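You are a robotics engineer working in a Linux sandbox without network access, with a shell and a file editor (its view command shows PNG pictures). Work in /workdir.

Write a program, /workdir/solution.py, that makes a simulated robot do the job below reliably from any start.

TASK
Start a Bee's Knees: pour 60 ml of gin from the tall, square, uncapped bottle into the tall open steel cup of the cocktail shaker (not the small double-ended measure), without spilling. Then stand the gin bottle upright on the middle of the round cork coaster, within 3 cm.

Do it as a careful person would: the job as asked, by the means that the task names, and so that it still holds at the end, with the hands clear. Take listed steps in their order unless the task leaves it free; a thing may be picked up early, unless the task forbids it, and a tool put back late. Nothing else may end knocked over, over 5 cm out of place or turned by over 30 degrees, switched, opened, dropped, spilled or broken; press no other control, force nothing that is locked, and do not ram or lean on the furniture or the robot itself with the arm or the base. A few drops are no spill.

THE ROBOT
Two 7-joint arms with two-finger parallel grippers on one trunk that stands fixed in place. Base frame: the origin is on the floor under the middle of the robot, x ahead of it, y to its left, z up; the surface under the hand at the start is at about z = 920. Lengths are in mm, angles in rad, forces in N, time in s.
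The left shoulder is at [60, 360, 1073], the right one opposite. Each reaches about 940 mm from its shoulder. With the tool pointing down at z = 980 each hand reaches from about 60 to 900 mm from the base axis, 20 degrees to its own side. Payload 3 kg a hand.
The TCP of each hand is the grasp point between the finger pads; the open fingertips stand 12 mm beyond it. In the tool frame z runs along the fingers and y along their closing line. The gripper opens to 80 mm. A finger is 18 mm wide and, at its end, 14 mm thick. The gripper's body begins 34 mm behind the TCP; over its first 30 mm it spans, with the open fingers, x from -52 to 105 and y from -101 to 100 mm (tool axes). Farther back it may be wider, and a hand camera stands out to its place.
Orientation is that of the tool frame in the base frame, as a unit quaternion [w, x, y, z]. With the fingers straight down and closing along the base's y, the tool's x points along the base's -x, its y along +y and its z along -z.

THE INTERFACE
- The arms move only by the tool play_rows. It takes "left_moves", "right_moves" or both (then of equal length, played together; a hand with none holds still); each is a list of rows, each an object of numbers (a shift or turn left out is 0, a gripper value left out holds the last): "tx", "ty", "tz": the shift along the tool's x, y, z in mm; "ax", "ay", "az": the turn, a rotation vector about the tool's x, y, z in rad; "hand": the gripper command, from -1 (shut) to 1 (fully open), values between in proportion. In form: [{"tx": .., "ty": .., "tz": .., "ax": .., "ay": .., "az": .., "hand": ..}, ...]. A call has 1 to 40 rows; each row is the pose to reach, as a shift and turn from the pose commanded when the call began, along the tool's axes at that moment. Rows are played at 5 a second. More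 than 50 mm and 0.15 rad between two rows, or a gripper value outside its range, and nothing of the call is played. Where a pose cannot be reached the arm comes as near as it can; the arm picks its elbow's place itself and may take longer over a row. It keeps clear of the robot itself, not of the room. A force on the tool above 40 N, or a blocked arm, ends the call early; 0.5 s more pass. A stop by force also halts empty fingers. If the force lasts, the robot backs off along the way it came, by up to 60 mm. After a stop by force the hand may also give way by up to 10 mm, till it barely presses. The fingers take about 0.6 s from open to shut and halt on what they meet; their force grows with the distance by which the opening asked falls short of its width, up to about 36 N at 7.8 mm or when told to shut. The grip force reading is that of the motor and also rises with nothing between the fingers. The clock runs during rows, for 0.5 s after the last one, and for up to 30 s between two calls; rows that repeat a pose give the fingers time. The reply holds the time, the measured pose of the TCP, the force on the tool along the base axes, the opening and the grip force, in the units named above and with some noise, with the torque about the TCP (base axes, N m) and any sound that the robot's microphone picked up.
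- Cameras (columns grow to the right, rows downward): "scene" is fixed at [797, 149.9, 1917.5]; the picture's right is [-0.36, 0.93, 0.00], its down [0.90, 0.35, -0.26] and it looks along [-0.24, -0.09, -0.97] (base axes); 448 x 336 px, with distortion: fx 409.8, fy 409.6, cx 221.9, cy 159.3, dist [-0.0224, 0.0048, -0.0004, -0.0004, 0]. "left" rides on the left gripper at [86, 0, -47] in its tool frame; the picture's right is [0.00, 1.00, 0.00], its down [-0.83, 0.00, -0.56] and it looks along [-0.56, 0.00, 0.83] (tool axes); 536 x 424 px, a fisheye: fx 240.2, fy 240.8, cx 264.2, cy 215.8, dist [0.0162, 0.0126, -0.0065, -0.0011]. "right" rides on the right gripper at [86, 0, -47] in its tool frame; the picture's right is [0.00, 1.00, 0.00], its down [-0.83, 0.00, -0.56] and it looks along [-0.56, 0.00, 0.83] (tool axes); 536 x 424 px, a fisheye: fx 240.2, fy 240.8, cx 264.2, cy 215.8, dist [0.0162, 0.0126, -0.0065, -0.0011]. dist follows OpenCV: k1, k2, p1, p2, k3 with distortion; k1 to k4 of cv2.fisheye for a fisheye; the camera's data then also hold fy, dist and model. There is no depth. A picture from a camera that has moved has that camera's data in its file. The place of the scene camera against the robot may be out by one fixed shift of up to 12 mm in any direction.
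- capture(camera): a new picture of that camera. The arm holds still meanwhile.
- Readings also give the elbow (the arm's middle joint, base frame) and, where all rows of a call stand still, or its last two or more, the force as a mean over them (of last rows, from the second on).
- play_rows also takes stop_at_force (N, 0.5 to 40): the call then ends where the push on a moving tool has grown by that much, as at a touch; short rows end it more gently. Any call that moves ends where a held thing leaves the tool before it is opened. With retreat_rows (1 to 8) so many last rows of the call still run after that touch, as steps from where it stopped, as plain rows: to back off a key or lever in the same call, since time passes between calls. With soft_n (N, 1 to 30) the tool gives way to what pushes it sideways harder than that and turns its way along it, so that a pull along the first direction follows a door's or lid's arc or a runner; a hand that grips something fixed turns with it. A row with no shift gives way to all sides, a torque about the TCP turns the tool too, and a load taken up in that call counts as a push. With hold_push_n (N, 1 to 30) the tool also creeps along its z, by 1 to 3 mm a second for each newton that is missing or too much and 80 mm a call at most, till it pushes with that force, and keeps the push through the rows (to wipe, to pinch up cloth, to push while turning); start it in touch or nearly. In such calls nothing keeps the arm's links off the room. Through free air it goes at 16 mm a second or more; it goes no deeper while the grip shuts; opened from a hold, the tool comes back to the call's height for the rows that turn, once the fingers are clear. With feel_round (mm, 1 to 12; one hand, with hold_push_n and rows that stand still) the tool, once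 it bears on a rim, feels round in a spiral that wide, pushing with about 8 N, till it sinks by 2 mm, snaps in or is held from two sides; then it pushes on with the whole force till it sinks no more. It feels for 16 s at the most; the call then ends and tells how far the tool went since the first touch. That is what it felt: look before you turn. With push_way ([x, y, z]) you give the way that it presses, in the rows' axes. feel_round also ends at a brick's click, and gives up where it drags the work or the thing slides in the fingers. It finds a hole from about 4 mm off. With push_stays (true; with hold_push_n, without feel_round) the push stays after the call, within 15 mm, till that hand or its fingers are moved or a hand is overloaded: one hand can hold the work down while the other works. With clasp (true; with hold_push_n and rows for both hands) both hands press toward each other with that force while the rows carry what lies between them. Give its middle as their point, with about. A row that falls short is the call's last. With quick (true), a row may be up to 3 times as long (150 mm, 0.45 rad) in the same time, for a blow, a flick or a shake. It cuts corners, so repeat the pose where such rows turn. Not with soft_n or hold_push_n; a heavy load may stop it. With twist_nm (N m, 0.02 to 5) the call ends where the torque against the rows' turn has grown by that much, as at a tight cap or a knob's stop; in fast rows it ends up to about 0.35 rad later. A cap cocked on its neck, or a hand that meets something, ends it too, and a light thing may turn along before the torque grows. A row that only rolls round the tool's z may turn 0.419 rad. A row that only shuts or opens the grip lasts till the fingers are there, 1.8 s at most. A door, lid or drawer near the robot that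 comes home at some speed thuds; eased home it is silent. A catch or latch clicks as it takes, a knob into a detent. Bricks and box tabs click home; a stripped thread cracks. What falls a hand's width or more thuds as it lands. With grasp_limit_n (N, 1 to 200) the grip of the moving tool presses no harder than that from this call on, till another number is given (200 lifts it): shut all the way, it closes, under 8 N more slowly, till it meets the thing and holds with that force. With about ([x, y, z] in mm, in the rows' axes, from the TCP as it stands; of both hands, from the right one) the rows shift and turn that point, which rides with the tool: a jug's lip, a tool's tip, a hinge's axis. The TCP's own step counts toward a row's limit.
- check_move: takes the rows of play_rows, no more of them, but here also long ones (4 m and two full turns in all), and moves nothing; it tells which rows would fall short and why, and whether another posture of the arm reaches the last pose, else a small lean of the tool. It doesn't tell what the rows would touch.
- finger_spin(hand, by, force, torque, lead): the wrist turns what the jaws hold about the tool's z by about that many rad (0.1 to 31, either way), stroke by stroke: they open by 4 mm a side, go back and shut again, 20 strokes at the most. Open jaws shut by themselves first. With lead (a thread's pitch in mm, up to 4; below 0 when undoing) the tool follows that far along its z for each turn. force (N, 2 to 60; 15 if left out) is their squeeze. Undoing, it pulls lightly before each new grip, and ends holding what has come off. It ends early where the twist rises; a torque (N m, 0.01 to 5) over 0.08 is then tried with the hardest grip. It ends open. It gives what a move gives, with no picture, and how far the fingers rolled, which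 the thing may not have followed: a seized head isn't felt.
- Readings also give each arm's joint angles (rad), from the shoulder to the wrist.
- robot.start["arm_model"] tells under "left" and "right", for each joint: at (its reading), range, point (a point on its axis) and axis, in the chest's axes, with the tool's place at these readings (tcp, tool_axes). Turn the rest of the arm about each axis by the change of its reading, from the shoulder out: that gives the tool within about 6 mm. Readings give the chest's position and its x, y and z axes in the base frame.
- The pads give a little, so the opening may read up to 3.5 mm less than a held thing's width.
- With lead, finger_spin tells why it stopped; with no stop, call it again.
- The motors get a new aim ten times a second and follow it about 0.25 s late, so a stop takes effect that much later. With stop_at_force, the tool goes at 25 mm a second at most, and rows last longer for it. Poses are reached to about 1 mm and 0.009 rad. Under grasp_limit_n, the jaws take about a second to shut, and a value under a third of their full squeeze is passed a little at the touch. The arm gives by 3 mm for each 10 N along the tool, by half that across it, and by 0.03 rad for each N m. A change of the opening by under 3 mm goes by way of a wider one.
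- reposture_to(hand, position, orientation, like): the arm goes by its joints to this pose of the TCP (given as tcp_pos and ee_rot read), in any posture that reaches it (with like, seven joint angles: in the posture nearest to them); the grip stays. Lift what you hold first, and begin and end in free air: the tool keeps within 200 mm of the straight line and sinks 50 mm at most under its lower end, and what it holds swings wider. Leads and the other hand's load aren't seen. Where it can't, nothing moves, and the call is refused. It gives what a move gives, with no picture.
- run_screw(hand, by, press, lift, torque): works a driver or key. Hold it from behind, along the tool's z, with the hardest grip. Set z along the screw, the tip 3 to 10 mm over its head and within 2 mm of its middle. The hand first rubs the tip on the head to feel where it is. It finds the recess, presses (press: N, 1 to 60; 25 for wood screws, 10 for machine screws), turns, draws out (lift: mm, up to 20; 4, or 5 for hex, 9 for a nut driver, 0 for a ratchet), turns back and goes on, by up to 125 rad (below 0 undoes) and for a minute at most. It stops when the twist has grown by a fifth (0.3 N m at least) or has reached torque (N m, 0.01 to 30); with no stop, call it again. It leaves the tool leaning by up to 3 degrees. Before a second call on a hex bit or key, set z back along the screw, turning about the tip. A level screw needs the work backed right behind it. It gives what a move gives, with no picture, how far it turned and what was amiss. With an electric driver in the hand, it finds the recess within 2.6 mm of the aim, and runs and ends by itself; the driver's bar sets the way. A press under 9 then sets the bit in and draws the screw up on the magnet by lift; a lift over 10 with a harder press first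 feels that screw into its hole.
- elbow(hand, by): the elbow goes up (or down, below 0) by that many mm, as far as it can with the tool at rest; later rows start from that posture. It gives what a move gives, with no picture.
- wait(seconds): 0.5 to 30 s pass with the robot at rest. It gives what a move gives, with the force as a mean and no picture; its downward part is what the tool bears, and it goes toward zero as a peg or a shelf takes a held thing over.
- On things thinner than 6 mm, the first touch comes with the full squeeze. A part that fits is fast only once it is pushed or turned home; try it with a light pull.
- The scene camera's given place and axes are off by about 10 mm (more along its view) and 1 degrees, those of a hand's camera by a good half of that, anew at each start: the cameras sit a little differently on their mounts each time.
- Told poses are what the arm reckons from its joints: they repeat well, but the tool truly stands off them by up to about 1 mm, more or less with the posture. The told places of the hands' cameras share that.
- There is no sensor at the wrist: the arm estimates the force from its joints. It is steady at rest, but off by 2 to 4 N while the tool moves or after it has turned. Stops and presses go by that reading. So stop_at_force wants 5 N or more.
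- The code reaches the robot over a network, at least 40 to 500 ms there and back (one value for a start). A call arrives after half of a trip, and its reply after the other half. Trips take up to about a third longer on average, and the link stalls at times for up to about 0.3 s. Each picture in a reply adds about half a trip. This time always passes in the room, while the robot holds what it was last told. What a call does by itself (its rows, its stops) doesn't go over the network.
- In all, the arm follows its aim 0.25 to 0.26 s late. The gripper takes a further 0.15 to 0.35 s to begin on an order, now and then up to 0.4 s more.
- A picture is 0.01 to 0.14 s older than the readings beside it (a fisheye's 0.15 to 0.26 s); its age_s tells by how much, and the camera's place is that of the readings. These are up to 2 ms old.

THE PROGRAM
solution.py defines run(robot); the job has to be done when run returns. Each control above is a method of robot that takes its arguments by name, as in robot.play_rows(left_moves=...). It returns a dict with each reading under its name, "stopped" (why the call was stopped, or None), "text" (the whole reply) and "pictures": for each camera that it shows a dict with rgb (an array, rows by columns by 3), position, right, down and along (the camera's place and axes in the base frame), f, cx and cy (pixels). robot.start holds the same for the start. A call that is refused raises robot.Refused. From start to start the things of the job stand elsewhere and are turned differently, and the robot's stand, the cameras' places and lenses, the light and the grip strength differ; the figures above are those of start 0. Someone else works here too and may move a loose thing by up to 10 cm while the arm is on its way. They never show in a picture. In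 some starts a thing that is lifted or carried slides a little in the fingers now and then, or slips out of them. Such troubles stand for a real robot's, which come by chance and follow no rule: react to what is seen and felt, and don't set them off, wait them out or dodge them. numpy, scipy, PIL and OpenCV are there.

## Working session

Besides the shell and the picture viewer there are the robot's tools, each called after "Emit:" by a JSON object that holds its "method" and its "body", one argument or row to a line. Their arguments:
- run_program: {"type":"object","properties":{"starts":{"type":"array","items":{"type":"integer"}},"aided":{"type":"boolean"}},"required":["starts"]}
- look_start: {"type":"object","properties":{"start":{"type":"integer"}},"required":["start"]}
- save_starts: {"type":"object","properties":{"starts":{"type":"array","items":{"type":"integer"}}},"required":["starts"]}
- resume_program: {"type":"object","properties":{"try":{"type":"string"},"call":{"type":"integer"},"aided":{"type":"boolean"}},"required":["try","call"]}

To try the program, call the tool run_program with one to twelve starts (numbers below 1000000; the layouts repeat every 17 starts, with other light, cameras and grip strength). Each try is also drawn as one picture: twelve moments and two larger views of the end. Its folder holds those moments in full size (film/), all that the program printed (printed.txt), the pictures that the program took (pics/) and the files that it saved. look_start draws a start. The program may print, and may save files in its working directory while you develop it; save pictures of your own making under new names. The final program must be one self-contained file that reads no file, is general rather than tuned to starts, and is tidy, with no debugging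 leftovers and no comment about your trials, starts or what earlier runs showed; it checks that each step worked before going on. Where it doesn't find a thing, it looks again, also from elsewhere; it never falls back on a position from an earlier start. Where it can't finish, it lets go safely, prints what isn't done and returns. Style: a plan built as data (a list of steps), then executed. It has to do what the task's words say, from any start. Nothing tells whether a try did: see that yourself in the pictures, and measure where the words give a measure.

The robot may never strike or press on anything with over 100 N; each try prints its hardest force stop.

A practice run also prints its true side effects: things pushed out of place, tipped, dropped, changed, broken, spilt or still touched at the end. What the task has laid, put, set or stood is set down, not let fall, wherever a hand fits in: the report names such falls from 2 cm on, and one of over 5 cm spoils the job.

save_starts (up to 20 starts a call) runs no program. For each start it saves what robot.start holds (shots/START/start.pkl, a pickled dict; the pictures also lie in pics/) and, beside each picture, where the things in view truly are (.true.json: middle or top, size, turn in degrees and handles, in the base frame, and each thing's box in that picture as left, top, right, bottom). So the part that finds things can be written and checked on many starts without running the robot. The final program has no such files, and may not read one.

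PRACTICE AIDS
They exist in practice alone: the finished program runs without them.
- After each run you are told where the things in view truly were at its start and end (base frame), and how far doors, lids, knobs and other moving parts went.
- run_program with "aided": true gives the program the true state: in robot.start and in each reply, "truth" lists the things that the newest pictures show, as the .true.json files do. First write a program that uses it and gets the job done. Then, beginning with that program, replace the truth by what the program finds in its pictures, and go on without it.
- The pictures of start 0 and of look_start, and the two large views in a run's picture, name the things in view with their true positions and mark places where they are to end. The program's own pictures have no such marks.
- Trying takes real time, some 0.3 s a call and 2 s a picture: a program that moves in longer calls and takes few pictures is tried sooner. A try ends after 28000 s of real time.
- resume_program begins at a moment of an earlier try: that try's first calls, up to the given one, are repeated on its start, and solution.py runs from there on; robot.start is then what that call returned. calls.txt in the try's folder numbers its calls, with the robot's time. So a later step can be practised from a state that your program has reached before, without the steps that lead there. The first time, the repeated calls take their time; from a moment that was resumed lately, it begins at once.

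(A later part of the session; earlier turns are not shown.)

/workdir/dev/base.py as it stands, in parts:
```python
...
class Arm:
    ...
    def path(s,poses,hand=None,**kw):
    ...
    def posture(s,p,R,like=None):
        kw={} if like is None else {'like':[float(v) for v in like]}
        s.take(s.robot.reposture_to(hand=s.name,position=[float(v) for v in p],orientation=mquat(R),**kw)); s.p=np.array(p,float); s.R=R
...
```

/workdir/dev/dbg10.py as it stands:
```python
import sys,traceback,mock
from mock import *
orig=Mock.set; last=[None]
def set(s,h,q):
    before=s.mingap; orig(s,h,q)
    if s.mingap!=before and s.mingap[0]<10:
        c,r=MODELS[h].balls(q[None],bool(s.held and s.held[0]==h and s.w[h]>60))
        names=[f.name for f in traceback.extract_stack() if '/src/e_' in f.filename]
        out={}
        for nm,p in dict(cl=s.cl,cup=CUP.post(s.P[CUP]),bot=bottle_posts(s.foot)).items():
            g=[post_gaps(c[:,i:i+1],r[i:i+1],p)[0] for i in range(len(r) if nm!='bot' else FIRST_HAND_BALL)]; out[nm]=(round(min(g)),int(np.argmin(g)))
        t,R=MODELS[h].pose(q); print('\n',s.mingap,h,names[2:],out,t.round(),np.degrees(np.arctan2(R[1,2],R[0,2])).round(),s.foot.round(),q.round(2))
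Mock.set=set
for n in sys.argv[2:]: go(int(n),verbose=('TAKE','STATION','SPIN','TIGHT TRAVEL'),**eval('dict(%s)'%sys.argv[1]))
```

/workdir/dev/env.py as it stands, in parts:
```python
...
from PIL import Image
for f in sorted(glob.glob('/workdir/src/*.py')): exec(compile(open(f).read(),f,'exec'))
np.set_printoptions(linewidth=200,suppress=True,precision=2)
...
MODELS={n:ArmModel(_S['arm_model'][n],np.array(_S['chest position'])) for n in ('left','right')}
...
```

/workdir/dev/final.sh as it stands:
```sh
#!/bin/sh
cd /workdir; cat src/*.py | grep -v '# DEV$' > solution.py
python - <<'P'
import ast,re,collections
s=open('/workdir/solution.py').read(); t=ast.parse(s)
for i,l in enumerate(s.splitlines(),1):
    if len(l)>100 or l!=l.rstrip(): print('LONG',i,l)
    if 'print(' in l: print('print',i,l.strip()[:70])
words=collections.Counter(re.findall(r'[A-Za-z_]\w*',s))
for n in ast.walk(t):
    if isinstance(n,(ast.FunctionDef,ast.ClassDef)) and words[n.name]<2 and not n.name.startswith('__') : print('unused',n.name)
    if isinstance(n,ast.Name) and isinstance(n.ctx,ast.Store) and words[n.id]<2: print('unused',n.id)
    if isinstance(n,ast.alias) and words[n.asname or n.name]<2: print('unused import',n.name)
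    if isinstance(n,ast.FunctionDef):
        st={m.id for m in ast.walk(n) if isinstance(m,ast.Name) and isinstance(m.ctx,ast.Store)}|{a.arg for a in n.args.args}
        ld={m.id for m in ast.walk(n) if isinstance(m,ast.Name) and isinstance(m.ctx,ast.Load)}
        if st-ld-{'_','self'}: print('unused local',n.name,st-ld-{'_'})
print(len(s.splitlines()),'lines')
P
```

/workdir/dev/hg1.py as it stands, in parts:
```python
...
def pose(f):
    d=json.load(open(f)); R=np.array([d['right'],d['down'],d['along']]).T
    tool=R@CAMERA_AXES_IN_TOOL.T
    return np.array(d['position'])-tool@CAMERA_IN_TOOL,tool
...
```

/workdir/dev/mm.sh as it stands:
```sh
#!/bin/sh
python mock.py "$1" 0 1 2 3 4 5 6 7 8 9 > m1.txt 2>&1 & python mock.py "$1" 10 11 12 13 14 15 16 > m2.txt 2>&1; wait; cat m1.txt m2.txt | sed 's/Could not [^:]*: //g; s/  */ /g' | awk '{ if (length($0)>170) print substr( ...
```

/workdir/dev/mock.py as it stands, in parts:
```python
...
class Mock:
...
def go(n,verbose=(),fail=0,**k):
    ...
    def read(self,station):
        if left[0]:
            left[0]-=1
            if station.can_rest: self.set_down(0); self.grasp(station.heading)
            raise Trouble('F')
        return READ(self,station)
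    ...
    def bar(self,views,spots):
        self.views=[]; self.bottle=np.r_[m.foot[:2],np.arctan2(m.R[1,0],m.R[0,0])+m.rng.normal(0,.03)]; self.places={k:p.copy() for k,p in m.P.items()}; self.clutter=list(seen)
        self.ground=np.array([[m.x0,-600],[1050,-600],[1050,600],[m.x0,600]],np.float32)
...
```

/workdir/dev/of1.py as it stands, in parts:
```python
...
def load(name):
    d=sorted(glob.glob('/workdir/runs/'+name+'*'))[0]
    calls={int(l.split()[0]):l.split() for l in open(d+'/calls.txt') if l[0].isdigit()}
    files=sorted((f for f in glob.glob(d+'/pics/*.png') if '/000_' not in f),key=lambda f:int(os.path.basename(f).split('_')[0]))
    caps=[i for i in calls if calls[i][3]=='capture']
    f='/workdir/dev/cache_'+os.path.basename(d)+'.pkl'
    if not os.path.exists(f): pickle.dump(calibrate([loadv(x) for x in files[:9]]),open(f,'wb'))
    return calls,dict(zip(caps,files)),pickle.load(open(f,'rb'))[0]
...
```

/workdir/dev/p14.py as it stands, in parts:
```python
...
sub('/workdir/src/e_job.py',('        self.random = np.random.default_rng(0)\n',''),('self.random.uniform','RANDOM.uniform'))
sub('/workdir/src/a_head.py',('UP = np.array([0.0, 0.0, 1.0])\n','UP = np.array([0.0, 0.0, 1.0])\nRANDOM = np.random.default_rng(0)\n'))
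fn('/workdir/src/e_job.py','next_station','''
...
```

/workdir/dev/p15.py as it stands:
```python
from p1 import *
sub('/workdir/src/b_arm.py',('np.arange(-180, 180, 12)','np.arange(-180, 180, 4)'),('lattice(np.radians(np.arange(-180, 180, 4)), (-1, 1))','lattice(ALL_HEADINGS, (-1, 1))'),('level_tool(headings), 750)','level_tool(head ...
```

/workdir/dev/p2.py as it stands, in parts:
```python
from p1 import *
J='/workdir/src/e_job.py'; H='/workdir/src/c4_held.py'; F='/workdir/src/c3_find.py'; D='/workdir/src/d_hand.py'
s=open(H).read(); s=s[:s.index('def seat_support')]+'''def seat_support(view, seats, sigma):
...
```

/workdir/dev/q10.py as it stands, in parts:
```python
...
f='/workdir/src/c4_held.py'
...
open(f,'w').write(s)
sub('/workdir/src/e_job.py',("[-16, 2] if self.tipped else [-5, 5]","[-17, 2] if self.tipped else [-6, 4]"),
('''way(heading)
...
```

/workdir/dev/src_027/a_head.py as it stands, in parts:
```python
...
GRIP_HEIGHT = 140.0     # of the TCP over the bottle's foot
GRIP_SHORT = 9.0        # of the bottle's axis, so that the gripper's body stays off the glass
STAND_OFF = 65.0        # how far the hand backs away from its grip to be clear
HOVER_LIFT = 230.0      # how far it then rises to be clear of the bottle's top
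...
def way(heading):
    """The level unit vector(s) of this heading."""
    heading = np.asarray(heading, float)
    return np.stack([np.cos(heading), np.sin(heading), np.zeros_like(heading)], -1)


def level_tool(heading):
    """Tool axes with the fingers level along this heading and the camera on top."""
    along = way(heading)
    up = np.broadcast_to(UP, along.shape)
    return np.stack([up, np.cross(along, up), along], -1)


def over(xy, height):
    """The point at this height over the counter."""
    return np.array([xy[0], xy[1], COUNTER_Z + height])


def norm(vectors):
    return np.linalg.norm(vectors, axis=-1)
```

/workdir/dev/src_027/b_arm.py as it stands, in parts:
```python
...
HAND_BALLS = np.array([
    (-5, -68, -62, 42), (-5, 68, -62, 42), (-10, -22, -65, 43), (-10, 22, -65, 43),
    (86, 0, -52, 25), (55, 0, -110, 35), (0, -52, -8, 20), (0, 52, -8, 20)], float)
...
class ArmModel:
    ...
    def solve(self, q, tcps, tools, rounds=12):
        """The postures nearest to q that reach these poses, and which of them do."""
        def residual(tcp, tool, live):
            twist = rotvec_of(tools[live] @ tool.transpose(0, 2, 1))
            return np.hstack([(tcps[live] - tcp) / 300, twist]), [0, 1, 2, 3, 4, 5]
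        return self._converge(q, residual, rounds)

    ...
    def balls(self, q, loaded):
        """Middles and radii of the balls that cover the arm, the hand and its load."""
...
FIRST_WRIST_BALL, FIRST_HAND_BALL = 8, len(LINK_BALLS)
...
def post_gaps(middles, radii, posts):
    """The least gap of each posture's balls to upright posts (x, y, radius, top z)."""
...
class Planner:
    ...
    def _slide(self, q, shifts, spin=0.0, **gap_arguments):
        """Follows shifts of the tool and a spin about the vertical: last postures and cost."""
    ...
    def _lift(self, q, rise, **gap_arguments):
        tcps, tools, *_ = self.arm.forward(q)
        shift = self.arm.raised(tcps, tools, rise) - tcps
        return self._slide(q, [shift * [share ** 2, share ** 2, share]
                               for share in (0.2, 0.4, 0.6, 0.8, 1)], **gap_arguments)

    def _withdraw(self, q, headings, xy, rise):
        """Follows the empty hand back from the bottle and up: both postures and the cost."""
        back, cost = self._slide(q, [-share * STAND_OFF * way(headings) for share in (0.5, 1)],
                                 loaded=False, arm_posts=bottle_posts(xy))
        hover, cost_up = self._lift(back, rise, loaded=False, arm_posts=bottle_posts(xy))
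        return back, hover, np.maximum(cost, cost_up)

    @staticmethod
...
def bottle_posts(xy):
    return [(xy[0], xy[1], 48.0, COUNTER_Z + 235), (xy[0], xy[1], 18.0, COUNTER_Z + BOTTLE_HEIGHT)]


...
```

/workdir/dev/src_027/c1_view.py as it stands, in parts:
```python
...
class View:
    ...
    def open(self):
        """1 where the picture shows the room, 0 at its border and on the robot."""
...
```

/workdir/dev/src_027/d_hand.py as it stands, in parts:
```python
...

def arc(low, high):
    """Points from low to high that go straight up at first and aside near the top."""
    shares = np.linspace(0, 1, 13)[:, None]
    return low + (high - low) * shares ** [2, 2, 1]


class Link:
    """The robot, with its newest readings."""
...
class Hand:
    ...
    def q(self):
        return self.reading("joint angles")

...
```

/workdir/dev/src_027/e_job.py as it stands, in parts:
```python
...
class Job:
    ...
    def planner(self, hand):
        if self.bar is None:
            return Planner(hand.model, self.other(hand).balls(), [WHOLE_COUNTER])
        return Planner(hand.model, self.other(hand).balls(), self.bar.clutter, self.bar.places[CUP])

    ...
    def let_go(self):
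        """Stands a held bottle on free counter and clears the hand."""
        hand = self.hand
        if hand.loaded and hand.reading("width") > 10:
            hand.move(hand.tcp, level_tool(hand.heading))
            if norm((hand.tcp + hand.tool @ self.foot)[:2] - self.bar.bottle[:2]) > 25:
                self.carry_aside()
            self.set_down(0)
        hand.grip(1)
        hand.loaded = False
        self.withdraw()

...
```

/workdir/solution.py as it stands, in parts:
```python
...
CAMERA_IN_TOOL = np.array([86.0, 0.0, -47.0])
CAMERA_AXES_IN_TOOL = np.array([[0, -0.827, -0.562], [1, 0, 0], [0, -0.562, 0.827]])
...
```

```bash
cd /workdir; python - <<'E'
def sub(f,a,b):
    s=open(f).read(); assert s.count(a)==1,(f,a); open(f,'w').write(s.replace(a,b))
sub('src/b_arm.py','''        back, cost = self._slide(q, [-share * STAND_OFF * way(headings) for share in (0.5, 1)],
                                 loaded=False, arm_posts=bottle_posts(xy))
        hover, cost_up = self._lift(back, rise, loaded=False, arm_posts=bottle_posts(xy))
        return back, hover, np.maximum(cost, cost_up)
''','''        bottle = bottle_posts(xy)
        back, cost = self._slide(q, [-share * STAND_OFF * way(headings) for share in (0.5, 1)],
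                                 loaded=False, arm_posts=bottle)
        hover, cost_up = self._lift(back, rise, loaded=False, arm_posts=bottle)
        sweep = arc(*(self.arm.balls(end, False)[0][:, FIRST_HAND_BALL:, None]
                      for end in (back, hover)))
        hand_gap = np.min([post_gaps(middles, HAND_BALLS[:, 3], bottle)
                           for middles in np.moveaxis(sweep, 2, 0)], 0)
        cost_past = np.interp(hand_gap, [10, 25], [3, 0], left=np.inf)
        return back, hover, np.maximum.reduce([cost, cost_up, cost_past])

    def can_leave(self, q, heading, xy):
        """Whether the hand gets clear of the bottle if it sets it down from this posture."""
        tcp = over(xy, GRIP_HEIGHT) - GRIP_SHORT * way(heading)
        down, _ = self.arm.solve(q[None], tcp[None], level_tool(heading)[None])
        return np.isfinite(self._withdraw(down, heading, xy, HOVER_LIFT)[2][0])
''')
ARC='''def arc(low, high):
    """Points from low to high that go straight up at first and aside near the top."""
    shares = np.linspace(0, 1, 13)[:, None]
    return low + (high - low) * shares ** [2, 2, 1]


'''
sub('src/d_hand.py',ARC,'')
sub('src/a_head.py','''    return np.linalg.norm(vectors, axis=-1)


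''','''    return np.linalg.norm(vectors, axis=-1)


'''+ARC)
sub('src/e_job.py','''            if norm((hand.tcp + hand.tool @ self.foot)[:2] - self.bar.bottle[:2]) > 25:
''','''            foot = (hand.tcp + hand.tool @ self.foot)[:2]
            if (norm(foot - self.bar.bottle[:2]) > 25
                    or not self.planner(hand).can_leave(hand.q, hand.heading, foot)):
''')
E
diff -r dev/src_027 src; cd dev; sh mm.sh "seed=0"; sh mm.sh "seed=1,fail=2"
```

```text
diff -r dev/src_027/a_head.py src/a_head.py
76a77,82
> def arc(low, high):
>     """Points from low to high that go straight up at first and aside near the top."""
>     shares = np.linspace(0, 1, 13)[:, None]
>     return low + (high - low) * shares ** [2, 2, 1]
> 
> 
diff -r dev/src_027/b_arm.py src/b_arm.py
230a231
>         bottle = bottle_posts(xy)
232,234c233,246
<                                  loaded=False, arm_posts=bottle_posts(xy))
<         hover, cost_up = self._lift(back, rise, loaded=False, arm_posts=bottle_posts(xy))
<         return back, hover, np.maximum(cost, cost_up)
---
>                                  loaded=False, arm_posts=bottle)
>         hover, cost_up = self._lift(back, rise, loaded=False, arm_posts=bottle)
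>         sweep = arc(*(self.arm.balls(end, False)[0][:, FIRST_HAND_BALL:, None]
>                       for end in (back, hover)))
>         hand_gap = np.min([post_gaps(middles, HAND_BALLS[:, 3], bottle)
>                            for middles in np.moveaxis(sweep, 2, 0)], 0)
>         cost_past = np.interp(hand_gap, [10, 25], [3, 0], left=np.inf)
>         return back, hover, np.maximum.reduce([cost, cost_up, cost_past])
> 
>     def can_leave(self, q, heading, xy):
>         """Whether the hand gets clear of the bottle if it sets it down from this posture."""
>         tcp = over(xy, GRIP_HEIGHT) - GRIP_SHORT * way(heading)
>         down, _ = self.arm.solve(q[None], tcp[None], level_tool(heading)[None])
>         return np.isfinite(self._withdraw(down, heading, xy, HOVER_LIFT)[2][0])
diff -r dev/src_027/d_hand.py src/d_hand.py
6,11d5
< def arc(low, high):
<     """Points from low to high that go straight up at first and aside near the top."""
<     shares = np.linspace(0, 1, 13)[:, None]
<     return low + (high - low) * shares ** [2, 2, 1]
< 
< 
diff -r dev/src_027/e_job.py src/e_job.py
405c405,407
<             if norm((hand.tcp + hand.tool @ self.foot)[:2] - self.bar.bottle[:2]) > 25:
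---
>             foot = (hand.tcp + hand.tool @ self.foot)[:2]
>             if (norm(foot - self.bar.bottle[:2]) > 25
>                     or not self.planner(hand).can_leave(hand.q, hand.heading, foot)):
0 ml 61 off 0 gap 29 HAND 23 71 calls 197 14s
1 ml 60 off 0 gap 40 HAND 26 77 calls 149 10s
2 ml 61 off 0 gap 25 HAND 16 37 calls 196 12s
3 ml 60 off 0 gap 20 HAND 26 64 calls 149 9s
4 ml 60 off 0 gap 37 HAND 26 77 calls 152 15s
5 ml 61 off 0 gap 40 HAND 25 75 calls 149 8s
6 ml 60 off 0 gap 40 HAND 25 30 calls 150 8s
7 ml 60 off 0 gap 40 HAND 24 35 calls 150 8s
8 ml 60 off 0 gap 25 HAND 26 77 calls 200 13s
9 ml 59 off 0 gap 40 HAND 26 81 calls 132 8s
10 ml 60 off 0 gap 23 HAND 26 53 calls 197 12s
11 ml 61 off 0 gap 40 HAND 20 60 calls 147 9s
12 ml 59 off 0 gap 29 HAND 26 42 calls 205 43s
13 ml 62 off 0 gap 28 HAND 26 73 calls 147 9s
14 ml 63 off 0 gap 40 HAND 26 77 calls 166 9s
15 ml 61 off 0 gap 40 HAND 26 30 calls 192 14s
16 ml 58 off 0 gap 39 HAND 14 42 calls 177 14s
0 F. | F. | ml 60 off 0 gap 28 HAND 21 70 calls 336 29s
1 F. | F. | ml 59 off 0 gap 40 HAND 26 77 calls 290 23s
2 F. | F. | ml 59 off 0 gap 29 HAND 14 33 calls 329 23s
3 F. | F. | ml 60 off 0 gap 22 HAND 21 77 calls 293 46s
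4 F. | F. | ml 59 off 0 gap 38 HAND 26 21 calls 288 32s
5 F. | F. | ml 61 off 0 gap 40 HAND 22 69 calls 285 24s
6 F. | F. | ml 61 off 0 gap 40 HAND 26 29 calls 285 19s
7 F. | F. | ml 61 off 0 gap 36 HAND 25 37 calls 285 21s
8 F. | F. | ml 60 off 0 gap 25 HAND 26 49 calls 330 25s
9 F. | F. | ml 59 off 0 gap 38 HAND 26 79 calls 302 21s
10 F. | F. | ml 60 off 0 gap 15 HAND 26 53 calls 365 71s
11 F. | F. | ml 61 off 0 gap 28 HAND 23 60 calls 286 23s
12 F. | F. | ml 61 off 0 gap 25 HAND 26 30 calls 341 60s
13 F. | F. | ml 61 off 0 gap 28 HAND 26 49 calls 281 25s
14 F. | F. | ml 62 off 0 gap 19 HAND 26 77 calls 302 30s
15 F. | F. | ml 59 off 0 gap 40 HAND 20 35 calls 328 29s
16 F. | F. | ml 59 off 0 gap 32 HAND 17 43 calls 329 27s
```

```bash
cd /workdir/dev; for a in "seed=2,move='bottle'" "seed=3,move='cup',fail=1" "seed=4,move='coaster'" "seed=5,slide=.08" "seed=6,move='bottle',fail=1" "seed=7,move='cup',fail=2"; do echo "== $a"; sh mm.sh "$a"; done > stress2.txt 2>&1; cat stress2.txt
```

```text
Still running in the background as job /tmp/bash_jobs.1000/9324acc4615c (pid 11038).
```

```bash
cd /workdir; cmp solution.py dev/final_027.py && echo "solution.py is still the 027 build"; cat dev/stress2.txt
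```

```text
solution.py is still the 027 build
== seed=2,move='bottle'
0 MOVE [862. 136.] | the bottle is no longer where it stood. | ml 62 off 0 gap 34 HAND 23 71 calls 232 21s
1 MOVE [437. -51.] | the bottle is no longer where it stood. | ml 60 off 0 gap 40 HAND 26 77 calls 171 14s
2 MOVE [ 735. -210.] | the bottle is no longer where it stood. | ml 62 off 0 gap 39 HAND 18 54 calls 236 19s
3 MOVE [754. 31.] | the bottle is no longer where it stood. | ml 59 off 0 gap 40 HAND 26 46 calls 183 21s
4 MOVE [620. -91.] | the bottle is no longer where it stood. | ml 64 off 0 gap 40 HAND 20 20 calls 182 20s
5 MOVE [845. 68.] | the bottle is no longer where it stood. | ml 62 off 0 gap 40 HAND 26 77 calls 184 14s
6 MOVE [484. -61.] | the bottle is no longer where it stood. | ml 60 off 0 gap 40 HAND 18 21 calls 182 13s
7 MOVE [479. 45.] | the bottle is no longer where it stood. | ml 60 off 0 gap 40 HAND 26 32 calls 183 13s
8 MOVE [ 874. -120.] | the bottle is no longer where it stood. | ml 60 off 0 gap 40 HAND 26 77 calls 229 20s
9 MOVE [ 892. -129.] | the bottle is no longer where it stood. | ml 62 off 0 gap 40 HAND 26 81 calls 184 13s
10 MOVE [552. -83.] | the bottle is no longer where it stood. | ml 60 off 0 gap 23 HAND 25 70 calls 233 18s
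11 MOVE [564. 9.] | the bottle is no longer where it stood. | ml 61 off 0 gap 40 HAND 22 62 calls 165 13s
12 MOVE [538. -34.] | the bottle is no longer where it stood. | ml 63 off 0 gap 29 HAND 25 69 calls 248 51s
13 MOVE [492. -64.] | the bottle is no longer where it stood. | ml 61 off 0 gap 20 HAND 26 62 calls 184 19s
14 MOVE [613. -44.] | the bottle is no longer where it stood. | ml 62 off 0 gap 18 HAND 26 77 calls 202 21s
15 MOVE [964. -26.] | the bottle is no longer where it stood. | no hand can take the bottle as it st ... he coaster. | ml 0 off 512 gap 234 HAND 194 179 calls 156 36s
16 MOVE [677. -52.] | the bottle is no longer where it stood. | ml 60 off 0 gap 26 HAND 17 42 calls 186 23s
== seed=3,move='cup',fail=1
0 MOVE [584. 210.] | F. | ml 61 off 0 gap 40 HAND 23 63 calls 266 21s
1 MOVE [ 403. -159.] | F. | ml 59 off 0 gap 40 HAND 26 77 calls 204 17s
2 MOVE [820. 205.] | F. | ml 60 off 0 gap 23 HAND 17 38 calls 274 18s
3 MOVE [ 502. -210.] | F. | ml 59 off 0 gap 20 HAND 26 54 calls 229 17s
4 MOVE [ 428. -233.] | F. | ml 61 off 0 gap 40 HAND 15 31 calls 212 23s
5 MOVE [538. 36.] | F. | ml 59 off 0 gap 35 HAND 21 63 calls 227 16s
6 MOVE [817. 223.] | F. | ml 63 off 0 gap 40 HAND 24 45 calls 227 14s
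7 MOVE [740. 116.] | F. | ml 59 off 0 gap 33 HAND 24 39 calls 228 15s
8 MOVE [ 601. -172.] | F. | ml 60 off 0 gap 38 HAND 26 69 calls 261 19s
9 MOVE [678. -10.] | F. | ml 60 off 0 gap -10 HAND 26 79 calls 214 14s
10 MOVE [970. 163.] | F. | ml 60 off 0 gap 20 HAND 26 53 calls 284 45s
11 MOVE [725. 73.] | F. | ml 58 off 0 gap 29 HAND 26 51 calls 216 16s
12 MOVE [687. -65.] | F. | the left hand did not arrive: out of reach. | ml 59 off 0 gap 40 HAND 10 21 calls 324 61s
13 MOVE [515. 125.] | F. | ml 59 off 0 gap 28 HAND 26 42 calls 211 16s
14 MOVE [424. -42.] | F. | ml 61 off 0 gap 26 HAND 26 77 calls 232 36s
15 MOVE [ 717. -140.] | no hand can take the bottle as it stands. | F. | ml 61 off 0 gap 18 HAND 23 49 calls 341 33s
16 MOVE [922. 240.] | F. | ml 59 off 0 gap 32 HAND 17 43 calls 245 47s
== seed=4,move='coaster'
0 MOVE [810. -17.] | ml 61 off 0 gap 31 HAND 23 83 calls 196 16s
1 MOVE [525. 162.] | ml 60 off 0 gap 40 HAND 26 77 calls 166 10s
2 MOVE [ 966. -314.] | ml 59 off 0 gap 33 HAND 13 30 calls 194 13s
3 MOVE [620. 149.] | ml 58 off 0 gap 20 HAND 26 57 calls 163 10s
4 MOVE [406. 321.] | ml 59 off 0 gap 37 HAND 14 24 calls 155 16s
5 MOVE [ 741. -151.] | ml 59 off 0 gap 40 HAND 23 70 calls 164 10s
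6 MOVE [ 948. -166.] | ml 59 off 0 gap 40 HAND 23 29 calls 148 8s
7 MOVE [974. -85.] | this grip does not get the bottle to the coaster. | this grip does not get the  ... the coaster. | ml 62 off 414 gap 40 HAND 24 40 calls 620 186s
8 MOVE [667. 248.] | ml 58 off 0 gap 26 HAND 26 76 calls 194 13s
9 MOVE [ 861. -195.] | ml 59 off 0 gap 40 HAND 26 83 calls 164 8s
10 MOVE [ 815. -174.] | ml 61 off 0 gap 23 HAND 26 53 calls 215 13s
11 MOVE [ 861. -179.] | ml 59 off 0 gap 40 HAND 23 55 calls 162 9s
12 MOVE [903. -21.] | this grip does not get the bottle to the coaster. | this grip does not get the ... the coaster. | ml 59 off 283 gap 33 HAND 24 46 calls 679 255s
13 MOVE [219. 85.] | ml 61 off 0 gap 28 HAND 26 56 calls 175 9s
14 MOVE [349. 93.] | ml 59 off 0 gap 40 HAND 26 77 calls 165 9s
15 MOVE [443. 226.] | ml 60 off 0 gap 40 HAND 26 47 calls 213 14s
16 MOVE [ 657. -159.] | ml 58 off 0 gap 29 HAND 10 29 calls 194 15s
== seed=5,slide=.08
0 ml 59 off 2 gap 27 HAND -12 72 calls 276 15s
1 ml 60 off 0 gap 40 HAND 26 77 calls 150 10s
2 ml 60 off 2 gap 23 HAND 20 26 calls 200 14s
3 ml 60 off 4 gap 23 HAND 19 67 calls 229 11s
4 ml 60 off 2 gap 40 HAND 14 36 calls 264 18s
5 ml 61 off 4 gap 40 HAND 25 66 calls 166 9s
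6 ml 59 off 4 gap 40 HAND 26 52 calls 183 9s
7 ml 56 off 4 gap 39 HAND 25 35 calls 165 10s
8 ml 56 off 2 gap 26 HAND 27 59 calls 180 15s
9 ml 64 off 0 gap 34 HAND 26 77 calls 190 9s
10 ml 55 off 3 gap 23 HAND 28 53 calls 215 12s
11 ml 58 off 2 gap 40 HAND 27 81 calls 151 9s
12 ml 54 off 0 gap 19 HAND 25 44 calls 188 44s
13 ml 58 off 2 gap 28 HAND 27 74 calls 147 10s
14 ml 57 off 4 gap 40 HAND 29 79 calls 149 10s
15 ml 57 off 2 gap 32 HAND 27 60 calls 199 16s
16 ml 55 off 4 gap 34 HAND 21 57 calls 236 17s
== seed=6,move='bottle',fail=1
0 MOVE [864. 212.] | the bottle is no longer where it stood. | F. | ml 59 off 0 gap 18 HAND 14 44 calls 357 39s
1 MOVE [402. 27.] | the bottle is no longer where it stood. | F. | ml 64 off 0 gap 40 HAND 26 50 calls 253 27s
2 MOVE [ 727. -126.] | the bottle is no longer where it stood. | F. | ml 59 off 0 gap 40 HAND 21 57 calls 251 23s
3 MOVE [769. 11.] | the bottle is no longer where it stood. | F. | ml 60 off 0 gap 40 HAND 26 77 calls 260 29s
4 MOVE [ 676. -154.] | the bottle is no longer where it stood. | F. | ml 58 off 0 gap 33 HAND 26 42 calls 248 33s
5 MOVE [718. 101.] | the bottle is no longer where it stood. | F. | ml 62 off 0 gap 40 HAND 24 69 calls 303 31s
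6 MOVE [492. -49.] | the bottle is no longer where it stood. | F. | ml 61 off 0 gap 40 HAND 18 49 calls 254 21s
7 MOVE [451. 62.] | the bottle is no longer where it stood. | F. | ml 59 off 0 gap 40 HAND 20 26 calls 252 22s
8 MOVE [ 791. -197.] | the bottle is no longer where it stood. | no hand can take the bottle as it s ...  the coaster. | ml 0 off 487 gap 110 HAND 51 51 calls 151 43s
9 MOVE [766. -69.] | the bottle is no longer where it stood. | F. | ml 59 off 0 gap 40 HAND 26 52 calls 283 24s
10 MOVE [479. 46.] | the bottle is no longer where it stood. | F. | ml 61 off 0 gap 15 HAND 26 49 calls 310 54s
11 MOVE [548. 127.] | the bottle is no longer where it stood. | F. | ml 61 off 0 gap 22 HAND 25 55 calls 248 25s
12 MOVE [574. -39.] | the bottle is no longer where it stood. | F. | ml 58 off 0 gap 18 HAND 26 35 calls 259 75s
13 MOVE [ 451. -188.] | the bottle is no longer where it stood. | F. | ml 60 off 0 gap 28 HAND 26 43 calls 247 24s
14 MOVE [577. 87.] | the bottle is no longer where it stood. | F. | ml 59 off 0 gap 28 HAND 26 34 calls 253 25s
15 MOVE [832. -89.] | the bottle is no longer where it stood. | F. | ml 61 off 0 gap 40 HAND 26 77 calls 257 28s
16 MOVE [695. -10.] | the bottle is no longer where it stood. | F. | ml 63 off 0 gap 32 HAND 17 36 calls 253 28s
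== seed=7,move='cup',fail=2
0 MOVE [623. 278.] | F. | F. | ml 60 off 0 gap 40 HAND 23 53 calls 335 31s
1 MOVE [ 329. -186.] | F. | F. | ml 60 off 0 gap 36 HAND 26 35 calls 287 24s
2 MOVE [763. 78.] | F. | F. | ml 59 off 0 gap 25 HAND 14 38 calls 324 25s
3 MOVE [ 436. -251.] | F. | F. | ml 59 off 0 gap 20 HAND 26 38 calls 279 28s
4 MOVE [ 515. -288.] | F. | F. | ml 58 off 0 gap 34 HAND 14 25 calls 287 33s
5 MOVE [493. 43.] | F. | F. | ml 60 off 0 gap 40 HAND 21 69 calls 295 25s
6 MOVE [971. 209.] | this grip does not get the bottle to the shaker's cup. | F. | F. | ml 60 off 0 gap 12 HAND 24 34 calls 473 94s
7 MOVE [746. 128.] | F. | F. | ml 61 off 0 gap 35 HAND 24 41 calls 300 24s
8 MOVE [ 579. -189.] | F. | F. | ml 61 off 0 gap 34 HAND 26 77 calls 334 28s
9 MOVE [692. 20.] | F. | F. | ml 61 off 0 gap 10 HAND 26 61 calls 303 22s
10 MOVE [943. 187.] | F. | F. | ml 62 off 0 gap 9 HAND 13 50 calls 461 39s
11 MOVE [806. 213.] | F. | F. | ml 59 off 0 gap 40 HAND 26 75 calls 295 22s
12 MOVE [812. -81.] | F. | F. | this grip does not get the bottle to the coaster. | this grip does n ... the coaster. | ml 60 off 248 gap 23 HAND 24 33 calls 630 123s
13 MOVE [384. 101.] | F. | F. | ml 59 off 0 gap 28 HAND 26 49 calls 307 73s
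14 MOVE [ 522. -109.] | F. | F. | ml 59 off 0 gap 13 HAND 26 21 calls 284 26s
15 MOVE [ 756. -168.] | no hand can take the bottle as it stands. | F. | F. | ml 60 off 0 gap 32 HAND 26 49 calls 408 43s
16 MOVE [838. 126.] | F. | F. | ml 60 off 0 gap 32 HAND 17 38 calls 342 26s
```

```bash
cd /workdir/dev; sed -i "s#glob.glob('/workdir/src/\*.py')#glob.glob(os.environ.get('SRC','/workdir/src')+'/*.py')#" env.py; f(){ sed 's/Could not [^:]*: //g; s/  */ /g' | awk '{ if (length($0)>170) print substr($0,1,100) " ... " substr($0,length($0)-60); else print }'; }
( export SRC=/workdir/dev/src_027; python mock.py "seed=2,move='bottle'" 15; python mock.py "seed=4,move='coaster'" 7; python mock.py "seed=6,move='bottle',fail=1" 8; python mock.py "seed=7,move='cup',fail=2" 12 ) 2>&1 | f > a.txt &
( export SRC=/workdir/dev/src_027;  python mock.py "seed=4,move='coaster'" 12 ) 2>&1 | f
python dbg10.py "seed=3,move='cup',fail=1" 9 | cut -c1-300
cat > dbg11.py <<'E'
import sys,traceback,mock
from mock import *
orig=Mock.set
def set(s,h,q):
    before=s.handgap['rows']; orig(s,h,q)
    if s.handgap['rows']!=before and s.handgap['rows'][0]<10:
        names=[f.name for f in traceback.extract_stack() if '/src/e_' in f.filename]
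        t,R=MODELS[h].pose(q); print('\n',s.handgap,h,names[2:],((s.foot-t)@R).round())
Mock.set=set
for n in sys.argv[2:]: go(int(n),**eval('dict(%s)'%sys.argv[1]))
E
python dbg11.py "seed=5,slide=.08" 0 | cut -c1-250; wait; cat a.txt
```

```text
12 MOVE [903. -21.] | this grip does not get the bottle to the coaster. | this grip does not get the ... the coaster. | ml 59 off 283 gap 33 HAND 24 46 calls 679 252s
9 TAKE right 46.1 [ 0.5 10.4] | MOVE [678. -10.] | 
 (-10, 39) right ['take_bottle', 'grasp'] {'cl': (68, 11), 'cup': (-10, 15), 'bot': (42, 14)} [ 814.  -73. 1060.] 46.0 [820. -67. 920.] [ 0.79  0.66 -0.61  1.67  2.53  0.96  0.79]
STATION 52.0 -1.0 1 0.4 [ 0.6  0.7 -0.4  1.4  2.3  0.9  0.9] | STATION 56.0 -1.0 1 0.4 [ 0.5  0.5 -0.4  1.6  2.2  1.   0.9] | Could not pour the gin into the shaker's cup: F. | TAKE right 54.5 [ 1.2 11.1] | STATION 60.0 -1.0 1 0.4 [ 0.5  0.6 -0.4  1.6  2.1  1.1  0.9] | STATION 44.0 0.0 0.0 0.0 [ 0.2
0 
 {'rows': (-12, 191), 'joints': (82, 47)} right ['pour', 'read_level', 'set_down'] [-168.    0.   13.]
   ml 59 off 2 gap 27 HAND -12 72 calls 276 15s
15 MOVE [964. -26.] | the bottle is no longer where it stood. | no hand can take the bottle as it st ... he coaster. | ml 0 off 512 gap 234 HAND 194 179 calls 156 38s
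7 MOVE [974. -85.] | this grip does not get the bottle to the coaster. | this grip does not get the  ... he coaster. | ml 62 off 257 gap -50 HAND 20 40 calls 620 196s
8 MOVE [ 791. -197.] | the bottle is no longer where it stood. | no hand can take the bottle as it s ...  the coaster. | ml 0 off 487 gap 110 HAND 51 51 calls 151 37s
12 MOVE [812. -81.] | F. | F. | this grip does not get the bottle to the coaster. | this grip does n ... the coaster. | ml 60 off 248 gap 23 HAND 24 33 calls 630 119s
```

```bash
cd /workdir/dev; sh final.sh; cp ../solution.py final_028.py; cp -r ../src src_028; cd ..; python -c "import solution"; diff dev/final_027.py solution.py | grep -c '^[<>]'
```

```text
print 1766 print(f"Could not {name}: {trouble}.")
print 1777 print(f"Done: {job.gauge.poured:.0f} ml are poured, and the bottle sta
print 1782 print(f"Not done: {job.gauge.poured:.0f} of {WANTED_ML:.0f} ml are pou
unused run
1783 lines
34
```

Emit:
{"method": "run_program", "body": {
  "starts": [820015,930002,930003,930004,930005,930006]
}}

```text
start 820015: the program ran to its end; ended at 464 s after 242 calls; force stops 0; side effects: none; picture: runs/028_start820015/film.png
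truly, at the start (base frame, mm): gin bottle middle [736.0, -45.0, 1072.0], turned 2.0 degrees; cocktail shaker middle [445.0, -168.0, 995.0], turned 89.0 degrees; coaster middle [524.0, 165.0, 923.0], turned -164.0 degrees
truly, at the end (base frame, mm): gin bottle middle [526.0, 162.0, 1078.0], turned 22.0 degrees; cocktail shaker middle [445.0, -168.0, 995.0], turned 89.0 degrees; coaster middle [524.0, 165.0, 923.0], turned -164.0 degrees
truly, parts that move: empty swing-top bottle stopper turns from 0 (shut) to 180 (open) degrees: -0 at the start, -0 to -0 on the way, -0 at the end; empty swing-top bottle bail turns from 0 (shut) to 170 (open) degrees: -0 at the start, -0 to -0 on the way, -0 at the end; middle bar drawer slides from 0 (shut) to 320 (open) mm: 0 at the start, 0 to 0 on the way, 0 at the end
Done: 59 ml are poured, and the bottle stands 2 mm from the coaster's middle.

start 930002: the program ran to its end; ended at 768 s after 466 calls; force stops 0; side effects: none; picture: runs/028_start930002/film.png
truly, at the start (base frame, mm): gin bottle middle [808.0, 172.0, 1072.0], turned 30.0 degrees; cocktail shaker middle [654.0, 225.0, 995.0], turned -29.0 degrees; coaster middle [714.0, -38.0, 923.0], turned 74.0 degrees; cocktail glass middle [506.0, -106.0, 979.0], turned -90.0 degrees; coupe glass middle [435.0, -205.0, 979.0], turned -90.0 degrees; jigger middle [565.0, 385.0, 978.0], turned -90.0 degrees; lemon middle [561.0, -345.0, 951.0]; cocktail strainer middle [426.0, 530.0, 925.0], turned 110.0 degrees; lemon middle [585.0, -394.0, 953.0]; lemon dish middle [570.0, -370.0, 939.0], turned -90.0 degrees; gin bottle cap middle [730.0, -310.0, 929.0], turned -90.0 degrees; ice cube middle [667.0, 534.0, 984.0], turned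 5.0 degrees; ice cube middle [645.0, 518.0, 962.0], turned 93.0 degrees; ice cube middle [707.0, 500.0, 986.0], turned -51.0 degrees; shaker lid middle [703.0, 360.0, 956.0], turned -90.0 degrees; ice cube middle [629.0, 551.0, 962.0], turned -159.0 degrees
truly, at the end (base frame, mm): gin bottle middle [713.0, -45.0, 1078.0], turned 80.0 degrees; cocktail shaker middle [654.0, 225.0, 995.0], turned -29.0 degrees; coaster middle [714.0, -37.0, 923.0], turned 74.0 degrees
truly, parts that move: empty swing-top bottle stopper turns from 0 (shut) to 180 (open) degrees: -0 at the start, -0 to -0 on the way, -0 at the end; empty swing-top bottle bail turns from 0 (shut) to 170 (open) degrees: -0 at the start, -0 to -0 on the way, -0 at the end
Could not pour the gin into the shaker's cup: the bottle has slipped.
Done: 64 ml are poured, and the bottle stands 1 mm from the coaster's middle.

start 930003: the program ran to its end; ended at 298 s after 204 calls; force stops 0; side effects: none; picture: runs/028_start930003/film.png
truly, at the start (base frame, mm): gin bottle middle [368.0, -12.0, 1072.0], turned -17.0 degrees; cocktail shaker middle [314.0, -133.0, 995.0], turned -142.0 degrees; coaster middle [479.0, 136.0, 923.0], turned -116.0 degrees; ice cube middle [543.0, -400.0, 986.0], turned 129.0 degrees; ice cube middle [518.0, -416.0, 986.0], turned 55.0 degrees; ice cube middle [542.0, -432.0, 986.0], turned 157.0 degrees; shaker lid middle [547.0, -260.0, 956.0], turned 90.0 degrees; ice cube middle [584.0, -434.0, 984.0], turned -175.0 degrees; ice cube middle [572.0, -417.0, 961.0], turned -59.0 degrees; ice cube middle [557.0, -479.0, 986.0], turned -92.0 degrees; jigger middle [685.0, -285.0, 978.0], turned 90.0 degrees; ice cube middle [605.0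, -418.0, 962.0], turned -87.0 degrees; ice cube middle [511.0, -452.0, 961.0], turned -93.0 degrees; ice cube middle [590.0, -466.0, 976.0], turned -130.0 degrees; ice cube middle [563.0, -452.0, 961.0], turned -102.0 degrees; ice cube middle [536.0, -461.0, 961.0], turned -7.0 degrees
truly, at the end (base frame, mm): gin bottle middle [481.0, 137.0, 1078.0], turned 14.0 degrees; cocktail shaker middle [314.0, -133.0, 995.0], turned -142.0 degrees; coaster middle [479.0, 136.0, 923.0], turned -116.0 degrees
truly, parts that move: middle bar drawer slides from 0 (shut) to 320 (open) mm: 0 at the start, 0 to 0 on the way, 0 at the end
Done: 60 ml are poured, and the bottle stands 2 mm from the coaster's middle.

start 930004: the program ran to its end; ended at 602 s after 367 calls; force stops 0; side effects: none; picture: runs/028_start930004/film.png
truly, at the start (base frame, mm): gin bottle middle [674.0, -171.0, 1072.0], turned -143.0 degrees; cocktail shaker middle [823.0, 151.0, 995.0], turned -171.0 degrees; coaster middle [932.0, -249.0, 923.0], turned -101.0 degrees; cocktail glass middle [506.0, -206.0, 979.0], turned -90.0 degrees; jigger middle [565.0, 285.0, 978.0], turned -90.0 degrees; coupe glass middle [435.0, -305.0, 979.0], turned -90.0 degrees; lemon middle [561.0, -445.0, 951.0]; lemon middle [584.0, -494.0, 953.0]; lemon dish middle [570.0, -470.0, 939.0], turned -90.0 degrees; gin bottle cap middle [730.0, -410.0, 929.0], turned -90.0 degrees; shaker lid middle [703.0, 260.0, 956.0], turned -90.0 degrees; ice cube middle [707.0, 400.0, 986.0], turned -51.0 degrees; ice cube middle [667.0, 434.0, 984.0], turned 5.0 degrees; ice cube middle [645.0, 418.0, 962.0], turned 93.0 degrees; cocktail strainer middle [426.0, 430.0, 925.0], turned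 110.0 degrees; ice cube middle [698.0, 397.0, 961.0], turned -167.0 degrees
truly, at the end (base frame, mm): gin bottle middle [928.0, -244.0, 1078.0], turned -110.0 degrees; cocktail shaker middle [823.0, 151.0, 995.0], turned -171.0 degrees; coaster middle [933.0, -250.0, 923.0], turned -101.0 degrees
Done: 62 ml are poured, and the bottle stands 1 mm from the coaster's middle.

start 930005: the program ran to its end; ended at 276 s after 182 calls; force stops 0; side effects: none; picture: runs/028_start930005/film.png
truly, at the start (base frame, mm): gin bottle middle [736.0, -45.0, 1072.0], turned 2.0 degrees; cocktail shaker middle [445.0, -168.0, 995.0], turned 89.0 degrees; coaster middle [524.0, 165.0, 923.0], turned -164.0 degrees
truly, at the end (base frame, mm): gin bottle middle [523.0, 164.0, 1078.0], turned 28.0 degrees; cocktail shaker middle [445.0, -168.0, 995.0], turned 89.0 degrees; coaster middle [524.0, 165.0, 923.0], turned -164.0 degrees
truly, parts that move: empty swing-top bottle stopper turns from 0 (shut) to 180 (open) degrees: -0 at the start, -0 to -0 on the way, -0 at the end; empty swing-top bottle bail turns from 0 (shut) to 170 (open) degrees: -0 at the start, -0 to -0 on the way, -0 at the end; empty swing-top bottle lever turns from 0 (shut) to 135 (open) degrees: -0 at the start, -0 to -0 on the way, -0 at the end; middle bar drawer slides from 0 (shut) to 320 (open) mm: 0 at the start, 0 to 0 on the way, 0 at the end
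Done: 58 ml are poured, and the bottle stands 0 mm from the coaster's middle.

start 930006: the program ran to its end; ended at 451 s after 302 calls; force stops 0; side effects: none; picture: runs/028_start930006/film.png
truly, at the start (base frame, mm): gin bottle middle [631.0, -184.0, 1072.0], turned 101.0 degrees; cocktail shaker middle [463.0, -323.0, 995.0], turned -4.0 degrees; coaster middle [355.0, 318.0, 923.0], turned -142.0 degrees; ice cube middle [618.0, -516.0, 986.0], turned 55.0 degrees; ice cube middle [643.0, -500.0, 986.0], turned 129.0 degrees; shaker lid middle [647.0, -360.0, 956.0], turned 90.0 degrees; ice cube middle [642.0, -532.0, 986.0], turned 157.0 degrees; ice cube middle [684.0, -534.0, 984.0], turned -175.0 degrees; ice cube middle [611.0, -552.0, 961.0], turned -93.0 degrees; ice cube middle [672.0, -517.0, 961.0], turned -59.0 degrees; ice cube middle [657.0, -579.0, 986.0], turned -92.0 degrees; ice cube middle [636.0, -561.0, 961.0], turned -7.0 degrees; ice cube middle [663.0, -552.0, 961.0], turned -102.0 degrees; ice cube middle [705.0, -518.0, 962.0], turned -87.0 degrees; ice cube middle [690.0, -566.0, 976.0], turned -130.0 degrees; ice cube middle [651.0, -607.0, 986.0], turned -13.0 degrees
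truly, at the end (base frame, mm): gin bottle middle [350.0, 310.0, 1078.0], turned -132.0 degrees; cocktail shaker middle [463.0, -323.0, 995.0], turned -4.0 degrees; coaster middle [355.0, 319.0, 923.0], turned -142.0 degrees
truly, parts that move: empty swing-top bottle stopper turns from 0 (shut) to 180 (open) degrees: -0 at the start, -0 to -0 on the way, -0 at the end; empty swing-top bottle bail turns from 0 (shut) to 170 (open) degrees: -0 at the start, -0 to -0 on the way, -0 at the end; middle bar drawer slides from 0 (shut) to 320 (open) mm: 0 at the start, 0 to 0 on the way, 0 at the end
Could not see that it stands there: the bottle is no longer where it stood.
Done: 58 ml are poured, and the bottle stands 11 mm from the coaster's middle.
```

```bash
cd /workdir; cat > dev/hg2.py <<'E'
import sys,json,glob,os,numpy as np
sys.path.insert(0,'/workdir')
from solution import *
def pose(f):
    d=json.load(open(f)); R=np.array([d['right'],d['down'],d['along']]).T
    tool=R@CAMERA_AXES_IN_TOOL.T
    return np.array(d['position'])-tool@CAMERA_IN_TOOL,tool
for r in sys.argv[2:]:
    print(r)
    for f in [f for f in sorted(glob.glob(f'/workdir/runs/{r}/pics/*.json')) if 'scene' not in f and 'true' not in f][-int(sys.argv[1]):]:
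        t,R=pose(f); print('  ',os.path.basename(f),t.round(),np.degrees(np.arctan2(R[1,2],R[0,2])).round(), (t+9*R[:,2]).round())
E
python dev/hg2.py 12 028_start930002 028_start930004; python dev/hg2.py 22 028_start930006; cat dev/of1.py; tail -22 runs/028_start930004/calls.txt | tr '\n' ';'
```

```text
028_start930002
   464_right.json [ 809.  154. 1105.] 68.0 [ 812.  162. 1105.]
   469_right.json [ 809.  154. 1072.] 68.0 [ 812.  162. 1072.]
   475_right.json [ 809.  153. 1105.] 68.0 [ 812.  162. 1105.]
   478_right.json [ 809.  153. 1105.] 68.0 [ 812.  162. 1105.]
   483_right.json [ 795.  146. 1156.] 68.0 [ 798.  154. 1156.]
   487_left.json [ 370.  547. 1493.] -54.0 [ 372.  545. 1484.]
   488_right.json [ 687.  -51. 1260.] 80.0 [ 689.  -42. 1260.]
   491_right.json [ 687.  -51. 1260.] 80.0 [ 689.  -42. 1260.]
   494_left.json [ 370.  547. 1493.] -54.0 [ 372.  545. 1484.]
   495_right.json [ 714.  -43. 1099.] 80.0 [ 715.  -34. 1099.]
   507_left.json [ 370.  547. 1493.] -54.0 [ 371.  545. 1484.]
   508_right.json [ 370. -547. 1493.] 53.0 [ 371. -545. 1485.]
028_start930004
   361_right.json [ 733.    7. 1105.] -28.0 [ 741.    3. 1105.]
   367_right.json [ 733.    7. 1061.] -28.0 [ 741.    3. 1061.]
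   372_right.json [ 733.    7. 1105.] -28.0 [ 741.    3. 1105.]
   375_right.json [ 733.    6. 1105.] -28.0 [ 741.    2. 1105.]
   380_right.json [7.270e+02 1.000e+00 1.156e+03] -28.0 [ 735.   -3. 1156.]
   384_left.json [ 370.  548. 1493.] -53.0 [ 371.  546. 1485.]
   385_right.json [ 833. -269. 1259.] -20.0 [ 841. -272. 1259.]
   388_right.json [ 833. -269. 1259.] -20.0 [ 841. -272. 1259.]
   392_left.json [ 370.  548. 1493.] -53.0 [ 371.  546. 1485.]
   393_right.json [ 927. -244. 1084.] -20.0 [ 935. -247. 1084.]
   405_left.json [ 369.  548. 1493.] -53.0 [ 370.  546. 1484.]
   406_right.json [ 370. -548. 1493.] 53.0 [ 371. -546. 1484.]
028_start930006
   241_left.json [ 369.  547. 1493.] -53.0 [ 370.  545. 1485.]
   242_right.json [ 607. -231. 1105.] -60.0 [ 611. -239. 1105.]
   249_right.json [ 606. -231. 1105.] -60.0 [ 611. -239. 1105.]
   255_right.json [ 606. -231. 1074.] -60.0 [ 611. -238. 1074.]
   260_right.json [ 607. -231. 1105.] -60.0 [ 611. -239. 1105.]
   263_right.json [ 607. -231. 1105.] -60.0 [ 611. -239. 1105.]
   268_right.json [ 607. -231. 1156.] -60.0 [ 611. -239. 1156.]
   274_left.json [ 369.  547. 1493.] -53.0 [ 370.  545. 1484.]
   275_right.json [ 348.  310. 1259.] 48.0 [ 354.  317. 1259.]
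   278_right.json [ 348.  310. 1259.] 48.0 [ 354.  317. 1259.]
   282_left.json [ 369.  547. 1493.] -53.0 [ 370.  545. 1484.]
   283_right.json [ 351.  313. 1096.] 48.0 [ 357.  320. 1096.]
   296_left.json [ 369.  547. 1493.] -53.0 [ 370.  545. 1485.]
   297_right.json [ 370. -547. 1493.] 52.0 [ 371. -545. 1484.]
   307_left.json [ 391.  171. 1367.] -172.0 [ 386.  171. 1359.]
   311_left.json [ 548.  211. 1390.] 77.0 [ 549.  212. 1381.]
   316_left.json [ 788.  164. 1369.] -3.0 [ 793.  163. 1361.]
   323_right.json [ 399. -244. 1399.] 156.0 [ 395. -242. 1391.]
   327_right.json [ 531. -216. 1403.] -99.0 [ 531. -217. 1394.]
   332_right.json [ 748. -115. 1358.] 6.0 [ 753. -115. 1351.]
   336_left.json [ 369.  547. 1494.] -53.0 [ 370.  545. 1485.]
   337_right.json [ 370. -547. 1494.] 53.0 [ 371. -545. 1485.]
from env import *
import builtins
def load(name):
    d=sorted(glob.glob('/workdir/runs/'+name+'*'))[0]
    calls={int(l.split()[0]):l.split() for l in open(d+'/calls.txt') if l[0].isdigit()}
    files=sorted((f for f in glob.glob(d+'/pics/*.png') if '/000_' not in f),key=lambda f:int(os.path.basename(f).split('_')[0]))
    caps=[i for i in calls if calls[i][3]=='capture']
    f='/workdir/dev/cache_'+os.path.basename(d)+'.pkl'
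    if not os.path.exists(f): pickle.dump(calibrate([loadv(x) for x in files[:9]]),open(f,'wb'))
    return calls,dict(zip(caps,files)),pickle.load(open(f,'rb'))[0]
if __name__=='__main__':
    calls,F,m=load(sys.argv[1]); cam=sys.argv[2]; last=0; seat=np.array([-140.,0,9])
    for i,f in F.items():
        if not f.endswith(cam+'.png'): continue
        v=loadv(f,m); v.fingers_in_the_way=False; tcp,M=tool_of(v); tl=np.degrees(np.arccos(min(1,M[2,0])))
        if tcp[2]>1280: continue
        seat,sup=find_seat(v,seat)
        print(i,calls[i][1],''.join(calls[k][3][0] for k in range(max(last+1,i-22),i)).rjust(22),os.path.basename(f)[:4],tcp.round(),'hd%.0f tl%.0f'%(np.degrees(np.arctan2(M[1,2],M[0,2])),tl),seat.round(1),round(sup,2)); last=i
346 565.6 s capture;347 567.3 s wait;348 567.5 s capture;349 577.3 s play_rows;350 578.2 s play_rows;351 579.4 s wait;352 579.6 s capture;353 579.9 s capture;354 580.2 s capture;355 582.9 s play_rows;356 584.4 s play_rows;357 586.4 s play_rows;358 588.2 s play_rows;359 590.4 s play_rows;360 593.6 s play_rows;361 595.9 s reposture_to;362 598.1 s reposture_to;363 599.4 s reposture_to;364 600.6 s wait;365 600.8 s capture;366 601.1 s capture;367 601.5 s capture;
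```

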